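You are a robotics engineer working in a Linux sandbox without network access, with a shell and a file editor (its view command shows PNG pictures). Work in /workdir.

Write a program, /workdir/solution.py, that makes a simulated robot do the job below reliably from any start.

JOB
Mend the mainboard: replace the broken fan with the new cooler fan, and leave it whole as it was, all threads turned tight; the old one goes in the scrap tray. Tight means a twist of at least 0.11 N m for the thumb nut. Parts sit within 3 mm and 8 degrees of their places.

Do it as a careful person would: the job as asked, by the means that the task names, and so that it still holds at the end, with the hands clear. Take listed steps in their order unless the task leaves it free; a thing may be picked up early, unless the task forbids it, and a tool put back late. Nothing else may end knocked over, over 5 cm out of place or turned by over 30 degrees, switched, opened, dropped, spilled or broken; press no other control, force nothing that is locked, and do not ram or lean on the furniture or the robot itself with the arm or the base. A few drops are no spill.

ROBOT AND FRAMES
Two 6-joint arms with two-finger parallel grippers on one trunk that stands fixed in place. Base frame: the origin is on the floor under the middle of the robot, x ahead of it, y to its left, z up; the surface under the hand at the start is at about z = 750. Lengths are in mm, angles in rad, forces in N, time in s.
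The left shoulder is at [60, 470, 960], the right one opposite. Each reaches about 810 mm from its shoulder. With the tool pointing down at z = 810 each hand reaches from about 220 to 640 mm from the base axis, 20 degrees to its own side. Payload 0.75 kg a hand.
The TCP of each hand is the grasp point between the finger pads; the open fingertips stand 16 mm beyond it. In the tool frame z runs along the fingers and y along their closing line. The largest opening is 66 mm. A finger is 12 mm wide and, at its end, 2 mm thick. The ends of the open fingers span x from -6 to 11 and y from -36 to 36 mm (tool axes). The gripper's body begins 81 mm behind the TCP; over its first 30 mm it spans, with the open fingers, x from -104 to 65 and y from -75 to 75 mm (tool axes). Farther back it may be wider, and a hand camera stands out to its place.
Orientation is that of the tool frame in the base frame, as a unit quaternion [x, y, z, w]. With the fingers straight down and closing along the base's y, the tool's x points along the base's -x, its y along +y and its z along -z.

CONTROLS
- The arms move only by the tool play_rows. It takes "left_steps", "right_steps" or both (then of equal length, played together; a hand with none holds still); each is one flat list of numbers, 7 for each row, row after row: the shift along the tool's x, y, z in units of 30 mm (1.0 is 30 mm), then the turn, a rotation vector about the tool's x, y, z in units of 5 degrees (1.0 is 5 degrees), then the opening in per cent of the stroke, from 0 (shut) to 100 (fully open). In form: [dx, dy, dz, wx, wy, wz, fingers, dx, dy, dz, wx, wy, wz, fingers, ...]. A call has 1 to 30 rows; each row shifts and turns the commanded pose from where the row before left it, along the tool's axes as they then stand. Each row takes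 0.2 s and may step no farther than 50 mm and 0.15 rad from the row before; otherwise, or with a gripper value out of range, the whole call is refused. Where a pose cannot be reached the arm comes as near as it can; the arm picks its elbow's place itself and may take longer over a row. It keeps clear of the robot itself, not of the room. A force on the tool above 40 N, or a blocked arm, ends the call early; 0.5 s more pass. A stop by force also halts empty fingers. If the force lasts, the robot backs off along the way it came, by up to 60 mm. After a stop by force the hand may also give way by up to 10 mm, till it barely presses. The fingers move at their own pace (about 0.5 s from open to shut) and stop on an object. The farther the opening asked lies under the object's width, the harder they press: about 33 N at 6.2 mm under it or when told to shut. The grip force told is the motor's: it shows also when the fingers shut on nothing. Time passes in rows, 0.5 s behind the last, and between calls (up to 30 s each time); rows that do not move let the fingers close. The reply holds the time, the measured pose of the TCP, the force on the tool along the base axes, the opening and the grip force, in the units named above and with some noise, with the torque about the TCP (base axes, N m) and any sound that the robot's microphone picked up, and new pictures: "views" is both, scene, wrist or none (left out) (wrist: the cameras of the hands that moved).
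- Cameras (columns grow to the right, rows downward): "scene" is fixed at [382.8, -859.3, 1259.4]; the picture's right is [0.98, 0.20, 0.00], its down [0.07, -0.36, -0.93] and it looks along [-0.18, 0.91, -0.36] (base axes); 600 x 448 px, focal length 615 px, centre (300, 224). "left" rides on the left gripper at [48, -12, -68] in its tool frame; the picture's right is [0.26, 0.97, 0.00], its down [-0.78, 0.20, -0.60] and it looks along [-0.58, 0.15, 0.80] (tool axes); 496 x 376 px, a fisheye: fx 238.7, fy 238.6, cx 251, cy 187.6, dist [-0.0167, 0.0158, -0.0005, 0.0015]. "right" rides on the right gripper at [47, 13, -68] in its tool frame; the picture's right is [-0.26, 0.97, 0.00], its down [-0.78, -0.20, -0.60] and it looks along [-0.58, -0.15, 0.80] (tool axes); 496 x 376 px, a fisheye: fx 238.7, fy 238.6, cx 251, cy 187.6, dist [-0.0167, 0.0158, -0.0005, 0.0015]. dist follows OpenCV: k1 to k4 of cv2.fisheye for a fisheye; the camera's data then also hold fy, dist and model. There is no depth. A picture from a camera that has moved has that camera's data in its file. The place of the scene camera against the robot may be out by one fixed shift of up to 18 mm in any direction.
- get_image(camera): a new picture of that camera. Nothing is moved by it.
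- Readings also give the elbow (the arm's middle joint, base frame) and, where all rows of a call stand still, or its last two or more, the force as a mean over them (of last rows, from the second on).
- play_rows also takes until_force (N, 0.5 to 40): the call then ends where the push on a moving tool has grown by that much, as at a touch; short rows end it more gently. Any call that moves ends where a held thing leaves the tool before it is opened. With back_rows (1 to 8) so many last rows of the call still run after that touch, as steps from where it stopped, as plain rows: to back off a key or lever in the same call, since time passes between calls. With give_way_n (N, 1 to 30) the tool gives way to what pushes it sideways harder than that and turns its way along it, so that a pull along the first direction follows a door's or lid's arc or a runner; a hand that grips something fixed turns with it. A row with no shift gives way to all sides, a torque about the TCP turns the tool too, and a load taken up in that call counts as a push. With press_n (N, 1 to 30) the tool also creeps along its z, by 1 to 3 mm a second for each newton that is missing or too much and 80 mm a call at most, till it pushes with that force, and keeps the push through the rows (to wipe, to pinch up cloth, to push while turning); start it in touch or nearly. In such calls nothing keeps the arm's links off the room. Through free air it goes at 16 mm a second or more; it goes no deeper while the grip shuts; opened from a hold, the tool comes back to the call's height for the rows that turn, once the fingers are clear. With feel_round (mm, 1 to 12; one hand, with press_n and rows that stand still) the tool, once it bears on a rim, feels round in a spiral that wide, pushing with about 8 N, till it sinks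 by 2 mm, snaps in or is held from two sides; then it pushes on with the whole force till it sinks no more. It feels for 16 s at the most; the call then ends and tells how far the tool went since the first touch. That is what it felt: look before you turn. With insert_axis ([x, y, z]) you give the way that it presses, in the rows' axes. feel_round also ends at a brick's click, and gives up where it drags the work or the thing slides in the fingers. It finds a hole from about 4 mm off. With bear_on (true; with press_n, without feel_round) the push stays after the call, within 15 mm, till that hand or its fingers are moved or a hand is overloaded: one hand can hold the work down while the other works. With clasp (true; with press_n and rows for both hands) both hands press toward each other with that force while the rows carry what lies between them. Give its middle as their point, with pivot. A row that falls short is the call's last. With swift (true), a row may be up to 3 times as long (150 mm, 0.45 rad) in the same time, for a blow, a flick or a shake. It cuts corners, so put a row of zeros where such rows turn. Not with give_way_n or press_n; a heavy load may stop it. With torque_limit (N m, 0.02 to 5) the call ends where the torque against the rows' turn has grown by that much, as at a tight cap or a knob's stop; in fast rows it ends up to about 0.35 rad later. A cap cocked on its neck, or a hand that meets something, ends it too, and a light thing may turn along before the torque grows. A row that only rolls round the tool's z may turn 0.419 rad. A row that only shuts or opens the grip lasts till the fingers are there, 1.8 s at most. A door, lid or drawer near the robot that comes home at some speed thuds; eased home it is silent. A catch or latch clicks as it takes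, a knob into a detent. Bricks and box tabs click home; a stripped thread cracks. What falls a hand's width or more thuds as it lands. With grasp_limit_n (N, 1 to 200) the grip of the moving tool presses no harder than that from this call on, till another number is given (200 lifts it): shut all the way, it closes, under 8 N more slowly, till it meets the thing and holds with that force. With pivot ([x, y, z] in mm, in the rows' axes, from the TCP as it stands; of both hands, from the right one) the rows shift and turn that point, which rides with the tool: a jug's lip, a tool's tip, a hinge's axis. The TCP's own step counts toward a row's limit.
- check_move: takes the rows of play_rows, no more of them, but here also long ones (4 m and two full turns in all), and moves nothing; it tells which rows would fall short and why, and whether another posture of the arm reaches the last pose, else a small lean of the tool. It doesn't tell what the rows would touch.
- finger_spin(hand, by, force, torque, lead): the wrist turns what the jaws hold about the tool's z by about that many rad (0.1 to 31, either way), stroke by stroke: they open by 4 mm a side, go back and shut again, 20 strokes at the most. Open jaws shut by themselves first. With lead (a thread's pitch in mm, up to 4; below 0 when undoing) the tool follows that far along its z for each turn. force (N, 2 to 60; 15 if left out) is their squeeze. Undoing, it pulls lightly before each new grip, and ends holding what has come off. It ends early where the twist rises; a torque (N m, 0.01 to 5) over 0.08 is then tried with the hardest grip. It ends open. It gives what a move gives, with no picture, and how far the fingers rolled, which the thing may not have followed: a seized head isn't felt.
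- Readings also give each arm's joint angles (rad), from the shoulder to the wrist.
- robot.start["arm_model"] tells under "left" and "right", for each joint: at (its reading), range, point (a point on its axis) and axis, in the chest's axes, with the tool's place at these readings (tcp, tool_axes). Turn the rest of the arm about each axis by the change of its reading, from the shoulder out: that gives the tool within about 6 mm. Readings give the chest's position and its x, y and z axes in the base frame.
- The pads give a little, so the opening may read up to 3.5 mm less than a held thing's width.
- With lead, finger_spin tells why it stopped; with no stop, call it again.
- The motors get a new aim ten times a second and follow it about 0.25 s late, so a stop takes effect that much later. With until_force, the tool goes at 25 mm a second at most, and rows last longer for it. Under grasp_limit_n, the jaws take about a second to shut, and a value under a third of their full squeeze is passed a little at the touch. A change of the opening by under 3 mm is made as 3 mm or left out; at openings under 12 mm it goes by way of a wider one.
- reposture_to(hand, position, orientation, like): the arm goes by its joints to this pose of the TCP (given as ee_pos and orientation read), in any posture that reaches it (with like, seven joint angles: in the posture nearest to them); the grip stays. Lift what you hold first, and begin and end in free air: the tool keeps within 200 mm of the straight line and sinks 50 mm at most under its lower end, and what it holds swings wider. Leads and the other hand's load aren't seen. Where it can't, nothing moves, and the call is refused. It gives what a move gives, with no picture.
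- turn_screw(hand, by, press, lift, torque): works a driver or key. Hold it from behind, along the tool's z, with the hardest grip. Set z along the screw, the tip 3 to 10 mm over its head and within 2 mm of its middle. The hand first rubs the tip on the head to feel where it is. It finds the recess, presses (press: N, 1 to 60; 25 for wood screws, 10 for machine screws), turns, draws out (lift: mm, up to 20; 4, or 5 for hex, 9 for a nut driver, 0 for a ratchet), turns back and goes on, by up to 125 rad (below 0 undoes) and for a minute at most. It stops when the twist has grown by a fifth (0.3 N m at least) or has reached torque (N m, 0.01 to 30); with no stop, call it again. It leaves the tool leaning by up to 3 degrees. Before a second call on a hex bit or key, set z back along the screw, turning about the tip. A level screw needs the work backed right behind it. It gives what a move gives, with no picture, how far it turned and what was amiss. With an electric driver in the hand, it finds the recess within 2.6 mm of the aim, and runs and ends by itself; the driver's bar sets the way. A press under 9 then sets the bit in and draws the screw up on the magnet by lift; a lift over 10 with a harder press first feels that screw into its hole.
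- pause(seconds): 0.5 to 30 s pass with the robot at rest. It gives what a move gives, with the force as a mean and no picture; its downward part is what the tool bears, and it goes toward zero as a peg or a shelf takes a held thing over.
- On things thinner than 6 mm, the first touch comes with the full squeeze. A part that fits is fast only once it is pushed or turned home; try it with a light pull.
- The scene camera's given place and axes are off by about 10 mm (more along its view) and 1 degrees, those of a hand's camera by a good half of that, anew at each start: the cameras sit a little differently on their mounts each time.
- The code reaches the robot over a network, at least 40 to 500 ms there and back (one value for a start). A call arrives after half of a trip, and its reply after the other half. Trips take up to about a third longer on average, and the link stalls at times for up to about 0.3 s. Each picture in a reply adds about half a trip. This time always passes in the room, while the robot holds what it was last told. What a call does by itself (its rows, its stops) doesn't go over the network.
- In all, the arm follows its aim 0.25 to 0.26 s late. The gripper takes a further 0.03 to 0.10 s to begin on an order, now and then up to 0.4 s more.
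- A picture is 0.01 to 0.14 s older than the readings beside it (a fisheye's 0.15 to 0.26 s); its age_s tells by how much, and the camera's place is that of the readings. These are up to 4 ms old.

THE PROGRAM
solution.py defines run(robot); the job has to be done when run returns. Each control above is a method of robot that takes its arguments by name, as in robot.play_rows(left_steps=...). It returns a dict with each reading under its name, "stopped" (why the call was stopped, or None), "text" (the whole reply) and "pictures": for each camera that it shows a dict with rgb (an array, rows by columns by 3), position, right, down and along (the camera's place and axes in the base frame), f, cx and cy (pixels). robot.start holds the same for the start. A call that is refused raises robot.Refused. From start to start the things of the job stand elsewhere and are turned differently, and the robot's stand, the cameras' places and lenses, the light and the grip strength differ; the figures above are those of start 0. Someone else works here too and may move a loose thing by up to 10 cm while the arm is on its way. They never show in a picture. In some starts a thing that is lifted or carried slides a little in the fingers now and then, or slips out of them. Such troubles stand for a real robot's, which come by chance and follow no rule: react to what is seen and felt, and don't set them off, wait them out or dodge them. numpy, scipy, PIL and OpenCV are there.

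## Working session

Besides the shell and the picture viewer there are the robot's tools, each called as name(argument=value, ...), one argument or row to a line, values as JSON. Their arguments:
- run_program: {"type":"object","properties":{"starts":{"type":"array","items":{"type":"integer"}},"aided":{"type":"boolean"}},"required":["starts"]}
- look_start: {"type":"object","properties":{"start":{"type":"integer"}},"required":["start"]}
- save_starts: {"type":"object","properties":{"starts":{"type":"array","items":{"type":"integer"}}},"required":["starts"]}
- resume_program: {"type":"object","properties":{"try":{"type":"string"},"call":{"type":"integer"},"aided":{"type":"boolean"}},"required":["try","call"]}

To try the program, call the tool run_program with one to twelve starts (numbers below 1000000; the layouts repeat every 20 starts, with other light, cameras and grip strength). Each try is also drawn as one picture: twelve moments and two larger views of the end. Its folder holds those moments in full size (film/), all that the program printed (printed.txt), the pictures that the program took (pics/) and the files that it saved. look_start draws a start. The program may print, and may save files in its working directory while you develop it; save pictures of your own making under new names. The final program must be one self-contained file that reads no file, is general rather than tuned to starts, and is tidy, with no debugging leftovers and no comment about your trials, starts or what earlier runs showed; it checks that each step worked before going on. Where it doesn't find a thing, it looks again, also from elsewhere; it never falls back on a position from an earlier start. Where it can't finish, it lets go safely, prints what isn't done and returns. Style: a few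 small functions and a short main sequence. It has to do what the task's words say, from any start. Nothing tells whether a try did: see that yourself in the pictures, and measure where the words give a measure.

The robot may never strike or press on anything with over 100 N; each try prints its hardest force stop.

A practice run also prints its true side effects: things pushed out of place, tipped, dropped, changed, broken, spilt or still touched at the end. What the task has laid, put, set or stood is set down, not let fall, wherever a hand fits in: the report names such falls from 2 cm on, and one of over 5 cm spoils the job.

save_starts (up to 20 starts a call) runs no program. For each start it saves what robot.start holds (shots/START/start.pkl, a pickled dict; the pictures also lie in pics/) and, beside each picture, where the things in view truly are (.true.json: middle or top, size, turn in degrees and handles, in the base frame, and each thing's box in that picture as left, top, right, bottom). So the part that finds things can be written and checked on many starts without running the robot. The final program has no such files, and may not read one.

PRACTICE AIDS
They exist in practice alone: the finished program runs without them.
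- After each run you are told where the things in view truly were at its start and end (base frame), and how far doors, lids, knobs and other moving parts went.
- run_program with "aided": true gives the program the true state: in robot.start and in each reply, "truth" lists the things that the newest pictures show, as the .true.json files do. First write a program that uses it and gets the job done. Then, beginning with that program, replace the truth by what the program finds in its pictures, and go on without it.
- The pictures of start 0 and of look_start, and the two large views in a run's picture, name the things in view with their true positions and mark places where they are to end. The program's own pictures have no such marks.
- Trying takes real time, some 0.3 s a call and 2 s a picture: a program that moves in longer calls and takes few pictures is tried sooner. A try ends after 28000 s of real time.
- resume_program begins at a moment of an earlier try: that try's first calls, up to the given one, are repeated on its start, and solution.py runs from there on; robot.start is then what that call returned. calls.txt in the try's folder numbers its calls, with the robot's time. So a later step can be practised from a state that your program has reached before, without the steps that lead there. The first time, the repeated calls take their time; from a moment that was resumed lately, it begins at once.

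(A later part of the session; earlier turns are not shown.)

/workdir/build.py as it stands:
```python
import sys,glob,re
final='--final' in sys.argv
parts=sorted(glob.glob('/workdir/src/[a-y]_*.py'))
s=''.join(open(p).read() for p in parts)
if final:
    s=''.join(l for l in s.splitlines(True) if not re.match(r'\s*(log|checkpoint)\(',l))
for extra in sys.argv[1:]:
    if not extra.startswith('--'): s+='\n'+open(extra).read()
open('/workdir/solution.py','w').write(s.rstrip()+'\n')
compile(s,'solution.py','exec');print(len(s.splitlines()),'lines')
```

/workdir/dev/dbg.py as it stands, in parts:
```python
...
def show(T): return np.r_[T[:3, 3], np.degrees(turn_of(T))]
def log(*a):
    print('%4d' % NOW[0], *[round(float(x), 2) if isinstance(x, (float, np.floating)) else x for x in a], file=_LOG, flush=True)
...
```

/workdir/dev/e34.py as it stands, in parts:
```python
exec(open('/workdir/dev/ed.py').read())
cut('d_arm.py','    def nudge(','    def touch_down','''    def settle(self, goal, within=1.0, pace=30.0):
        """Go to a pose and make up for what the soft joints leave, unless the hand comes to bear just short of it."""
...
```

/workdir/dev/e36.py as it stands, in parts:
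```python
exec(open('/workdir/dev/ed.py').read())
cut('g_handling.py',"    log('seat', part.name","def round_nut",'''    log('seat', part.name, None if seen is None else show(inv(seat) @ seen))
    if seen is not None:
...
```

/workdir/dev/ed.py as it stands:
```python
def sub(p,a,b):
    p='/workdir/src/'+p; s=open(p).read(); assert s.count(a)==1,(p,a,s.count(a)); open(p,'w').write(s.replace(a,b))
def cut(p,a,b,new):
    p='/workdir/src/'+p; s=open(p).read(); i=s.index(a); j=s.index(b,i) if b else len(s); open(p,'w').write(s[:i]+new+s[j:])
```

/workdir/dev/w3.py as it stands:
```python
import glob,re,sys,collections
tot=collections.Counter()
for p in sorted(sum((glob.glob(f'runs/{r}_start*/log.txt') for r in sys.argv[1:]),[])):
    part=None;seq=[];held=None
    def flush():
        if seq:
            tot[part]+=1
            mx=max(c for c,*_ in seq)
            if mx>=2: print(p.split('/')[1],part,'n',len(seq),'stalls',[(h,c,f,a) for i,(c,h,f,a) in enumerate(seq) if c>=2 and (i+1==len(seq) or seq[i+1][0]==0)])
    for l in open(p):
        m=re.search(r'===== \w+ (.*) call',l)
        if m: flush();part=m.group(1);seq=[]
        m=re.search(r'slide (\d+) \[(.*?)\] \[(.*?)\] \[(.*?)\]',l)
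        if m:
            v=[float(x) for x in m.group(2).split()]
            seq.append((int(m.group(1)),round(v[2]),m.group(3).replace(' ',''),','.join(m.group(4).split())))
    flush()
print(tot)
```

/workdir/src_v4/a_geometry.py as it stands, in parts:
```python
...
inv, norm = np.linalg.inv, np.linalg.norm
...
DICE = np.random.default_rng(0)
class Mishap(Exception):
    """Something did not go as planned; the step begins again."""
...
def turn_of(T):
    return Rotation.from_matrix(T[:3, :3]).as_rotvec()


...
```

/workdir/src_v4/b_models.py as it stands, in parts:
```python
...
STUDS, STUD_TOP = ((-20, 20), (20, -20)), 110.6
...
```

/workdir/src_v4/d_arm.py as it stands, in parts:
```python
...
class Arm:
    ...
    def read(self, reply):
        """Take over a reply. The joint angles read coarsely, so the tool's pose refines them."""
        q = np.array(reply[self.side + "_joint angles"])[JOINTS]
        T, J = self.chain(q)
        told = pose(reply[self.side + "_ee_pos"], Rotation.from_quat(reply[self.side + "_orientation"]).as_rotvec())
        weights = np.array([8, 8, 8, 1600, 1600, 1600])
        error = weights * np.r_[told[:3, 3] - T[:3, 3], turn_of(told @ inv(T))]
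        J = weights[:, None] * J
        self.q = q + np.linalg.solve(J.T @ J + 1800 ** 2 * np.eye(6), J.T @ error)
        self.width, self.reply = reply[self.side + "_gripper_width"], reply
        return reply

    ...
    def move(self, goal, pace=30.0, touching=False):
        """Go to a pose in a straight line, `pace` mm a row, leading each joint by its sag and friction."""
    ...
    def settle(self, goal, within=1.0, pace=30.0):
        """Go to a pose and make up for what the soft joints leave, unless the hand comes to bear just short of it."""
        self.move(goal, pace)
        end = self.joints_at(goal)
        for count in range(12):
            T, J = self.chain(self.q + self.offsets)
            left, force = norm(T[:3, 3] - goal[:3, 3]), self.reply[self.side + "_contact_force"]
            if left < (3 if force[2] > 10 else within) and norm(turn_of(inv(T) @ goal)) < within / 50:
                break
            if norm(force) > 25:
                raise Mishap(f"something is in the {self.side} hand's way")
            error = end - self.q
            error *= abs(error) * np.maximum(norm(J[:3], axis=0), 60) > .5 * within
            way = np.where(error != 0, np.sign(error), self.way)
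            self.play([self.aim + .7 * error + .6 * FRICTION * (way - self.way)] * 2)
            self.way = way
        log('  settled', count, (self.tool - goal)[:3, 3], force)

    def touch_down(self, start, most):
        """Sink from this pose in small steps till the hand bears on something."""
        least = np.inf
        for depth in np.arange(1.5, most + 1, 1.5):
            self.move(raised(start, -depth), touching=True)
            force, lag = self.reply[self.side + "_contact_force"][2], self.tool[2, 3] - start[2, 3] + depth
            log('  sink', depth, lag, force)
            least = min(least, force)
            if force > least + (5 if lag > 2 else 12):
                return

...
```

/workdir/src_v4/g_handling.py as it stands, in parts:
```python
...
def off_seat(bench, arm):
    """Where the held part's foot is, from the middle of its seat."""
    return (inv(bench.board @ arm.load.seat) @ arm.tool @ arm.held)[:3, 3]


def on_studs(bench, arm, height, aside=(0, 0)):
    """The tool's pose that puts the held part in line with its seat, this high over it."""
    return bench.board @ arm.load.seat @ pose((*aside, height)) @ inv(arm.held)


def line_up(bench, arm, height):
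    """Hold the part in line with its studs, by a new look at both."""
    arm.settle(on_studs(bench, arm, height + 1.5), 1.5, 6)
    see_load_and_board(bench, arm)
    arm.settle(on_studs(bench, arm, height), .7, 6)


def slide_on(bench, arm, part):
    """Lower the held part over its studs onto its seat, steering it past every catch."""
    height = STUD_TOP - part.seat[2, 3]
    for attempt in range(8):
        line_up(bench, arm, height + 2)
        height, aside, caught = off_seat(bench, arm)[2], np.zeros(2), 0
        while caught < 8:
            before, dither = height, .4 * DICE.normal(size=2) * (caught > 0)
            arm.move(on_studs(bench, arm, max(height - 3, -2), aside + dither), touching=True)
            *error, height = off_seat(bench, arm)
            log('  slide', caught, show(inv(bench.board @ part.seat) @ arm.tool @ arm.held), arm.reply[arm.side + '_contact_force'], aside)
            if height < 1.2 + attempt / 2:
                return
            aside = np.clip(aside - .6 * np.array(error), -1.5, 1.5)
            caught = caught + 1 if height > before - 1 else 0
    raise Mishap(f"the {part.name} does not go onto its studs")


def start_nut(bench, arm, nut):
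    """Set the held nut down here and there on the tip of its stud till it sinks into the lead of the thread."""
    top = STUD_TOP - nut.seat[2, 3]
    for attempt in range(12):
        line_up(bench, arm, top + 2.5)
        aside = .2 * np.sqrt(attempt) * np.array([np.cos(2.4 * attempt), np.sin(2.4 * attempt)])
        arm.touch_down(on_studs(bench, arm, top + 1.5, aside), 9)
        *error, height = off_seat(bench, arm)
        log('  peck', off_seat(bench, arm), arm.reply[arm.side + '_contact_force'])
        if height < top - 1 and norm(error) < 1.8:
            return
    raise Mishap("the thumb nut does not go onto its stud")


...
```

```bash
cd /workdir; python3 - <<'E'
import sys; sys.path.insert(0,'dev')
from ed import *
cut('g_handling.py','def slide_on','def start_nut','''def slide_on(bench, arm, part):
    """Lower the held part over its studs onto its seat. Where it bears on a ledge, lift it and try a little aside."""
    height, aside = STUD_TOP - part.seat[2, 3], np.zeros(2)
    for attempt in range(8):
        line_up(bench, arm, height + 2)
        height, caught = off_seat(bench, arm)[2], 0
        while caught < 8:
            before, spot, step = height, aside + .3 * DICE.normal(size=2) * (caught > 0), 3 + caught / 2
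            if caught and arm.force[2] > 7:
                arm.move(on_studs(bench, arm, height + 1, spot), touching=True)
                step = 2.5
            arm.move(on_studs(bench, arm, max(height - step, -2), spot), touching=True)
            *error, height = off_seat(bench, arm)
            log('  slide', caught, show(inv(bench.board @ part.seat) @ arm.tool @ arm.held), arm.force.tolist(), aside)
            if height < 1.2 + attempt / 2:
                return
            aside = np.clip(aside - .6 * np.array(error), -1.5, 1.5)
            caught = caught + 1 if height > before - 1 else 0
    raise Mishap(f"the {part.name} does not go onto its studs")


''')
sub('d_arm.py','''        self.width, self.reply = reply[self.side + "_gripper_width"], reply
''','''        self.width, self.force = reply[self.side + "_gripper_width"], np.array(reply[self.side + "_contact_force"])
        self.reply = reply
''')
sub('d_arm.py','''            left, force = norm(T[:3, 3] - goal[:3, 3]), self.reply[self.side + "_contact_force"]
            if left < (3 if force[2] > 10 else within) and norm(turn_of(inv(T) @ goal)) < within / 50:
                break
            if norm(force) > 25:''','''            left = norm(T[:3, 3] - goal[:3, 3])
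            if left < (3 if self.force[2] > 10 else within) and norm(turn_of(inv(T) @ goal)) < within / 50:
                break
            if norm(self.force) > 25:''')
sub('d_arm.py',"(self.tool - goal)[:3, 3], force)","(self.tool - goal)[:3, 3], self.force)")
sub('d_arm.py','''force, lag = self.reply[self.side + "_contact_force"][2], self.tool''','''force, lag = self.force[2], self.tool''')
E
python3 build.py dev/dbg.py; for n in 37 36 39 41 45; do grep "===== put_on cooler" runs/028_start$n/log.txt; done; cat dev/resume.txt dev/nsteps.txt
```

```text
1210 lines
 748 ===== put_on cooler fan call 420
 881 ===== put_on cooler fan call 500
 724 ===== put_on cooler fan call 439
 848 ===== put_on cooler fan call 456
 690 ===== put_on cooler fan call 413
99cat: dev/resume.txt: No such file or directory
```

save_starts(
  starts=[36,37,39,41,45],
)

```text
shots/36: start.pkl, pics/000_scene.true.json, pics/000_right.true.json, pics/000_left.true.json
shots/37: start.pkl, pics/000_scene.true.json, pics/000_right.true.json, pics/000_left.true.json
shots/39: start.pkl, pics/000_scene.true.json, pics/000_right.true.json, pics/000_left.true.json
shots/41: start.pkl, pics/000_scene.true.json, pics/000_right.true.json, pics/000_left.true.json
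shots/45: start.pkl, pics/000_scene.true.json, pics/000_right.true.json, pics/000_left.true.json
```

```bash
cd /workdir; echo /workdir/runs/028_start37/cp0420.pkl /workdir/runs/028_start36/cp0500.pkl /workdir/runs/028_start39/cp0439.pkl /workdir/runs/028_start41/cp0456.pkl /workdir/runs/028_start45/cp0413.pkl > dev/resume.txt; echo 6 > dev/nsteps.txt
```

```text
(no output)
```

resume_program(
  try="028_start37",
  call=420,
)

```text
start 37: the program crashed; ended at 749 s after 0 calls; force stops 0; side effects: none; picture: runs/034_start37/film.png
truly, at the start (base frame, mm): mainboard middle [346.0, -263.0, 805.0], turned -84.0 degrees; cooler fan middle [390.0, -45.0, 757.0], turned -86.0 degrees; air duct middle [346.0, -263.0, 820.0], turned -84.0 degrees; dust filter middle [346.0, -263.0, 831.0], turned -84.0 degrees; fan grille middle [346.0, -263.0, 840.0], turned -84.0 degrees; brass spacer middle [324.0, -246.0, 849.0], turned -84.0 degrees; brass spacer middle [368.0, -281.0, 849.0], turned -84.0 degrees; thumb nut middle [324.0, -246.0, 860.0], turned -84.0 degrees; thumb nut middle [368.0, -281.0, 860.0], turned -84.0 degrees; broken fan middle [346.0, -263.0, 805.0], turned -84.0 degrees; scrap top [340.0, 135.0, 754.0], turned -92.0 degrees; scrap tray middle [340.0, 135.0, 765.0], turned -92.0 degrees; hard drive middle [542.0, -445.0, 760.0], turned -89.0 degrees; hard drive middle [543.0, -316.0, 760.0], turned -91.0 degrees; patch lead middle [552.0, 9.0, 753.0]; cross screwdriver middle [485.0, -605.0, 765.0], turned -86.0 degrees
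truly, at the end (base frame, mm): mainboard middle [346.0, -264.0, 805.0], turned -84.0 degrees; cooler fan middle [390.0, -45.0, 757.0], turned -86.0 degrees; air duct middle [409.0, -513.0, 757.0], turned -84.0 degrees; dust filter middle [417.0, -433.0, 754.0], turned -83.0 degrees; fan grille middle [327.0, -512.0, 754.0], turned -84.0 degrees; brass spacer middle [320.0, -399.0, 755.0], turned -84.0 degrees; brass spacer middle [365.0, -464.0, 755.0], turned -84.0 degrees; thumb nut middle [322.0, -445.0, 756.0], turned -126.0 degrees; thumb nut middle [355.0, -422.0, 756.0], turned -73.0 degrees; broken fan middle [344.0, 127.0, 761.0], turned -83.0 degrees; scrap top [340.0, 135.0, 754.0], turned -92.0 degrees; scrap tray middle [340.0, 135.0, 765.0], turned -92.0 degrees; steel parts dish middle [540.0, 185.0, 771.0], turned -90.0 degrees; case screw middle [560.0, 167.0, 768.0], turned 125.0 degrees; case screw middle [550.0, 205.0, 768.0], turned -70.0 degrees; patch lead middle [552.0, 9.0, 753.0]
truly, parts that move: dock clone button slides from 0 (shut) to 2 (open) mm: -0 at the start, -0 to -0 on the way, -0 at the end; dock test button slides from 0 (shut) to 2 (open) mm: -0 at the start, -0 to -0 on the way, -0 at the end
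Traceback (most recent call last):
  File "solution.py", line 1204, in run
    if 'arm_model' in robot.start: _run(robot)
                                   ~~~~^^^^^^^
  File "solution.py", line 1140, in run
    bench = Bench(robot)
  File "solution.py", line 668, in __init__
    self.left, self.right = Arm(robot, "left"), Arm(robot, "right")
                                                ~~~^^^^^^^^^^^^^^^^
  File "solution.py", line 401, in __init__
    lens = robot.start["pictures"][side]
           ~~~~~~~~~~~~~~~~~~~~~~~^^^^^^
KeyError: 'right'
```

resume_program(
  try="028_start36",
  call=500,
)

```text
start 36: the program crashed; ended at 882 s after 0 calls; force stops 0; side effects: none; picture: runs/035_start36/film.png
truly, at the start (base frame, mm): mainboard middle [340.0, -144.0, 805.0], turned -102.0 degrees; cooler fan middle [370.0, 105.0, 757.0], turned -82.0 degrees; air duct middle [340.0, -144.0, 820.0], turned -102.0 degrees; dust filter middle [340.0, -144.0, 831.0], turned -102.0 degrees; fan grille middle [340.0, -144.0, 840.0], turned -102.0 degrees; brass spacer middle [325.0, -120.0, 849.0], turned -102.0 degrees; brass spacer middle [355.0, -168.0, 849.0], turned -102.0 degrees; thumb nut middle [325.0, -120.0, 860.0], turned -102.0 degrees; thumb nut middle [355.0, -168.0, 860.0], turned -102.0 degrees; broken fan middle [340.0, -144.0, 805.0], turned -102.0 degrees; scrap top [345.0, 217.0, 754.0], turned -49.0 degrees; scrap tray middle [345.0, 217.0, 765.0], turned -49.0 degrees; hard drive middle [542.0, -85.0, 760.0], turned -89.0 degrees; patch lead middle [553.0, 109.0, 753.0]; right patch plug middle [618.0, 10.0, 757.0], turned -90.0 degrees; left patch plug middle [618.0, 110.0, 757.0], turned -90.0 degrees
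truly, at the end (base frame, mm): mainboard middle [339.0, -144.0, 805.0], turned -102.0 degrees; cooler fan middle [370.0, 105.0, 757.0], turned -82.0 degrees; air duct middle [259.0, -393.0, 757.0], turned -103.0 degrees; dust filter middle [398.0, -310.0, 754.0], turned -102.0 degrees; fan grille middle [332.0, -385.0, 754.0], turned -102.0 degrees; brass spacer middle [332.0, -329.0, 755.0], turned -101.0 degrees; brass spacer middle [265.0, -267.0, 755.0], turned -103.0 degrees; thumb nut middle [283.0, -337.0, 756.0], turned -171.0 degrees; thumb nut middle [297.0, -297.0, 756.0], turned 148.0 degrees; broken fan middle [345.0, 218.0, 761.0], turned -106.0 degrees; scrap top [346.0, 216.0, 754.0], turned -49.0 degrees; scrap tray middle [346.0, 216.0, 765.0], turned -49.0 degrees; steel parts dish middle [540.0, 285.0, 771.0], turned -90.0 degrees; patch lead middle [553.0, 109.0, 753.0]; cross screwdriver middle [485.0, -505.0, 765.0], turned -86.0 degrees; left patch plug middle [618.0, 110.0, 757.0], turned -90.0 degrees
truly, parts that move: dock clone button slides from 0 (shut) to 2 (open) mm: -0 at the start, -0 to -0 on the way, -0 at the end; dock test button slides from 0 (shut) to 2 (open) mm: -0 at the start, -0 to -0 on the way, -0 at the end
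Traceback (most recent call last):
  File "solution.py", line 1204, in run
    if 'arm_model' in robot.start: _run(robot)
                                   ~~~~^^^^^^^
  File "solution.py", line 1140, in run
    bench = Bench(robot)
  File "solution.py", line 668, in __init__
    self.left, self.right = Arm(robot, "left"), Arm(robot, "right")
                                                ~~~^^^^^^^^^^^^^^^^
  File "solution.py", line 401, in __init__
    lens = robot.start["pictures"][side]
           ~~~~~~~~~~~~~~~~~~~~~~~^^^^^^
KeyError: 'right'
```

resume_program(
  try="028_start39",
  call=439,
)

```text
start 39: the program crashed; ended at 724 s after 0 calls; force stops 0; side effects: none; picture: runs/036_start39/film.png
truly, at the start (base frame, mm): mainboard middle [388.0, -135.0, 805.0], turned -86.0 degrees; cooler fan middle [432.0, 14.0, 757.0], turned -85.0 degrees; air duct middle [388.0, -135.0, 820.0], turned -86.0 degrees; dust filter middle [388.0, -135.0, 831.0], turned -86.0 degrees; fan grille middle [388.0, -135.0, 840.0], turned -86.0 degrees; brass spacer middle [366.0, -117.0, 849.0], turned -86.0 degrees; brass spacer middle [409.0, -153.0, 849.0], turned -86.0 degrees; thumb nut middle [366.0, -117.0, 860.0], turned -86.0 degrees; thumb nut middle [409.0, -153.0, 860.0], turned -86.0 degrees; broken fan middle [388.0, -135.0, 805.0], turned -86.0 degrees; scrap top [390.0, 135.0, 754.0], turned -92.0 degrees; scrap tray middle [390.0, 135.0, 765.0], turned -92.0 degrees; patch lead middle [602.0, 9.0, 753.0]; steel parts dish middle [590.0, 185.0, 771.0], turned -90.0 degrees; hard drive middle [592.0, -185.0, 760.0], turned -89.0 degrees; left patch plug middle [668.0, 10.0, 757.0], turned -90.0 degrees
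truly, at the end (base frame, mm): mainboard middle [387.0, -135.0, 805.0], turned -86.0 degrees; cooler fan middle [432.0, 14.0, 757.0], turned -85.0 degrees; air duct middle [347.0, -432.0, 757.0], turned -86.0 degrees; dust filter middle [463.0, -271.0, 754.0], turned -86.0 degrees; fan grille middle [402.0, -366.0, 754.0], turned -85.0 degrees; brass spacer middle [434.0, -319.0, 755.0], turned -86.0 degrees; brass spacer middle [362.0, -324.0, 755.0], turned -62.0 degrees; thumb nut middle [353.0, -279.0, 756.0], turned -122.0 degrees; thumb nut middle [392.0, -296.0, 756.0], turned -131.0 degrees; broken fan middle [395.0, 130.0, 761.0], turned -87.0 degrees; scrap top [390.0, 135.0, 754.0], turned -92.0 degrees; scrap tray middle [390.0, 135.0, 765.0], turned -92.0 degrees; steel parts dish middle [590.0, 185.0, 771.0], turned -90.0 degrees; case screw middle [610.0, 167.0, 768.0], turned 125.0 degrees; case screw middle [600.0, 205.0, 768.0], turned -70.0 degrees; patch lead middle [602.0, 9.0, 753.0]
truly, parts that move: label print button slides from 0 (shut) to 2 (open) mm: -0 at the start, -0 to -0 on the way, -0 at the end
Traceback (most recent call last):
  File "solution.py", line 1204, in run
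    if 'arm_model' in robot.start: _run(robot)
                                   ~~~~^^^^^^^
  File "solution.py", line 1140, in run
    bench = Bench(robot)
  File "solution.py", line 668, in __init__
    self.left, self.right = Arm(robot, "left"), Arm(robot, "right")
                                                ~~~^^^^^^^^^^^^^^^^
  File "solution.py", line 401, in __init__
    lens = robot.start["pictures"][side]
           ~~~~~~~~~~~~~~~~~~~~~~~^^^^^^
KeyError: 'right'
```

```bash
cd /workdir; sed -i "s/if 'arm_model' in robot.start: _run(robot)/if robot.start['t'] < 5: _run(robot)/" dev/dbg.py; python3 build.py dev/dbg.py
```

```text
1210 lines
```

resume_program(
  try="028_start37",
  call=420,
)

```text
start 37: the program ran to its end; ended at 1098 s after 271 calls; force stops 0; side effects: none; picture: runs/037_start37/film.png
truly, at the start (base frame, mm): mainboard middle [346.0, -263.0, 805.0], turned -84.0 degrees; cooler fan middle [390.0, -45.0, 757.0], turned -86.0 degrees; air duct middle [346.0, -263.0, 820.0], turned -84.0 degrees; dust filter middle [346.0, -263.0, 831.0], turned -84.0 degrees; fan grille middle [346.0, -263.0, 840.0], turned -84.0 degrees; brass spacer middle [324.0, -246.0, 849.0], turned -84.0 degrees; brass spacer middle [368.0, -281.0, 849.0], turned -84.0 degrees; thumb nut middle [324.0, -246.0, 860.0], turned -84.0 degrees; thumb nut middle [368.0, -281.0, 860.0], turned -84.0 degrees; broken fan middle [346.0, -263.0, 805.0], turned -84.0 degrees; scrap top [340.0, 135.0, 754.0], turned -92.0 degrees; scrap tray middle [340.0, 135.0, 765.0], turned -92.0 degrees; hard drive middle [542.0, -445.0, 760.0], turned -89.0 degrees; hard drive middle [543.0, -316.0, 760.0], turned -91.0 degrees; patch lead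 middle [552.0, 9.0, 753.0]; cross screwdriver middle [485.0, -605.0, 765.0], turned -86.0 degrees
truly, at the end (base frame, mm): mainboard middle [346.0, -264.0, 805.0], turned -84.0 degrees; cooler fan middle [346.0, -263.0, 805.0], turned -84.0 degrees; air duct middle [346.0, -263.0, 820.0], turned -84.0 degrees; dust filter middle [346.0, -264.0, 831.0], turned -84.0 degrees; fan grille middle [346.0, -264.0, 840.0], turned -84.0 degrees; brass spacer middle [324.0, -246.0, 849.0], turned -84.0 degrees; brass spacer middle [368.0, -282.0, 849.0], turned -84.0 degrees; thumb nut middle [322.0, -445.0, 756.0], turned -126.0 degrees; thumb nut middle [355.0, -422.0, 756.0], turned -73.0 degrees; broken fan middle [344.0, 127.0, 761.0], turned -83.0 degrees; scrap top [340.0, 135.0, 754.0], turned -92.0 degrees; hard drive middle [543.0, -316.0, 760.0], turned -91.0 degrees; hard drive middle [542.0, -185.0, 760.0], turned -89.0 degrees; hard drive middle [542.0, -445.0, 760.0], turned -89.0 degrees; scrap tray middle [340.0, 135.0, 765.0], turned -92.0 degrees; right patch plug middle [618.0, -90.0, 757.0], turned -90.0 degrees
truly, parts that move: dock clone button slides from 0 (shut) to 2 (open) mm: -0 at the start, -0 to -0 on the way, -0 at the end; cable tester power switch slides from 0 (shut) to 12 (open) mm: 0 at the start, 0 to 0 on the way, 0 at the end; cable test button slides from 0 (shut) to 2 (open) mm: -0 at the start, -0 to -0 on the way, -0 at the end; dock test button slides from 0 (shut) to 2 (open) mm: -0 at the start, -0 to -0 on the way, -0 at the end; dock erase button slides from 0 (shut) to 2 (open) mm: -0 at the start, -0 to -0 on the way, -0 at the end; label print button slides from 0 (shut) to 2 (open) mm: -0 at the start, -0 to -0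 on the way, -0 at the end
```

```bash
cd /workdir; ls runs | tail -4; python3 dev/w3.py 037 | cut -c1-400; grep -c "  slide" runs/028_start37/log.txt runs/037_start37/log.txt; grep -c "line_up" runs/028_start37/log.txt runs/037_start37/log.txt; grep -n "MISHAP\|WORDS" runs/037_start37/log.txt; awk '/===== put_on air duct/{f=1} f{print} /===== put_on dust/{exit}' runs/037_start37/log.txt | grep "slide\|settled" | cut -c1-130
```

```text
034_start37
035_start36
036_start39
037_start37
037_start37 cooler fan n 34 stalls [(46, 2, '1.6,1.5,4.0', '-1.24,-0.35')]
Counter({'spacer': 2, 'cooler fan': 1, 'air duct': 1, 'dust filter': 1, 'grille': 1})
runs/028_start37/log.txt:154
runs/037_start37/log.txt:91
runs/028_start37/log.txt:17
runs/037_start37/log.txt:6
 853   settled 4 [0.03 0.46 0.2 ] [-3.1  1.6 -1.2]
 870   settled 4 [ 0.48 -0.79 -0.59] [-0.8 -1.9 -4.8]
 872   settled 0 [-0.15 -0.21 -0.57] [0.6 1.3 2.3]
 873   slide 0 [ 0.72  0.18 47.54  0.06 -0.25 -0.01] [0.3, 0.1, 3.5] [0. 0.]
 874   slide 0 [ 0.35  0.05 45.16  0.07 -0.23 -0.01] [1.0, 1.3, 3.5] [-0.43 -0.11]
 875   slide 0 [ 0.14 -0.07 42.95  0.07 -0.22 -0.01] [0.2, 0.6, 2.7] [-0.64 -0.14]
 876   slide 0 [ 0.13 -0.16 40.58  0.06 -0.22 -0.  ] [1.0, 1.8, 2.6] [-0.73 -0.09]
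 877   slide 0 [ 0.4   0.1  38.14  0.07 -0.21  0.01] [1.6, 1.0, 2.9] [-0.8  0. ]
 878   slide 0 [-0.29 -0.19 34.64  0.06 -0.13 -0.05] [-0.6, -0.3, 2.5] [-1.04 -0.06]
 879   slide 0 [ 0.13 -0.11 32.28  0.08 -0.21 -0.04] [1.0, 0.3, 4.0] [-0.87  0.05]
 880   slide 0 [ 0.14  0.07 30.12  0.1  -0.22 -0.03] [0.5, 0.1, 3.7] [-0.95  0.12]
 881   slide 0 [ 0.17  0.13 27.87  0.1  -0.21 -0.02] [0.5, 0.2, 3.4] [-1.03  0.08]
 882   slide 0 [ 0.13  0.2  26.47  0.1  -0.21 -0.01] [1.5, 0.9, 3.7] [-1.14 -0.  ]
 883   slide 0 [-0.51 -0.04 24.39  0.17 -0.21 -0.1 ] [0.9, 1.3, 2.9] [-1.21 -0.12]
 884   slide 0 [-0.49 -0.86 21.89 -0.06 -0.01 -0.14] [0.8, -0.2, 2.8] [-0.91 -0.09]
 886   slide 0 [-0.15 -0.25 18.79 -0.02  0.03 -0.31] [-0.4, -0.5, 3.6] [-0.62  0.42]
 887   slide 0 [ 0.34  0.24 16.31 -0.08  0.   -0.24] [1.5, -0.1, 3.7] [-0.53  0.57]
 888   slide 0 [ 0.27  0.2  13.98 -0.05 -0.07 -0.22] [0.8, -0.6, 3.7] [-0.73  0.43]
 889   slide 0 [ 0.3   0.25 11.46 -0.04 -0.1  -0.22] [1.9, 0.6, 2.8] [-0.89  0.31]
 890   slide 0 [ 0.23  0.03  9.07 -0.04 -0.07 -0.28] [1.2, 0.2, 3.5] [-1.08  0.16]
 891   slide 0 [-0.2  -0.07  6.36  0.   -0.13 -0.27] [0.3, -0.3, 2.4] [-1.21  0.14]
 892   slide 0 [ 0.17 -0.15  3.47 -0.06 -0.04 -0.28] [0.7, -1.1, 3.0] [-1.09  0.18]
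 893   slide 0 [ 0.21  0.25  0.92 -0.01 -0.06 -0.21] [0.7, 0.7, 3.9] [-1.19  0.27]
```

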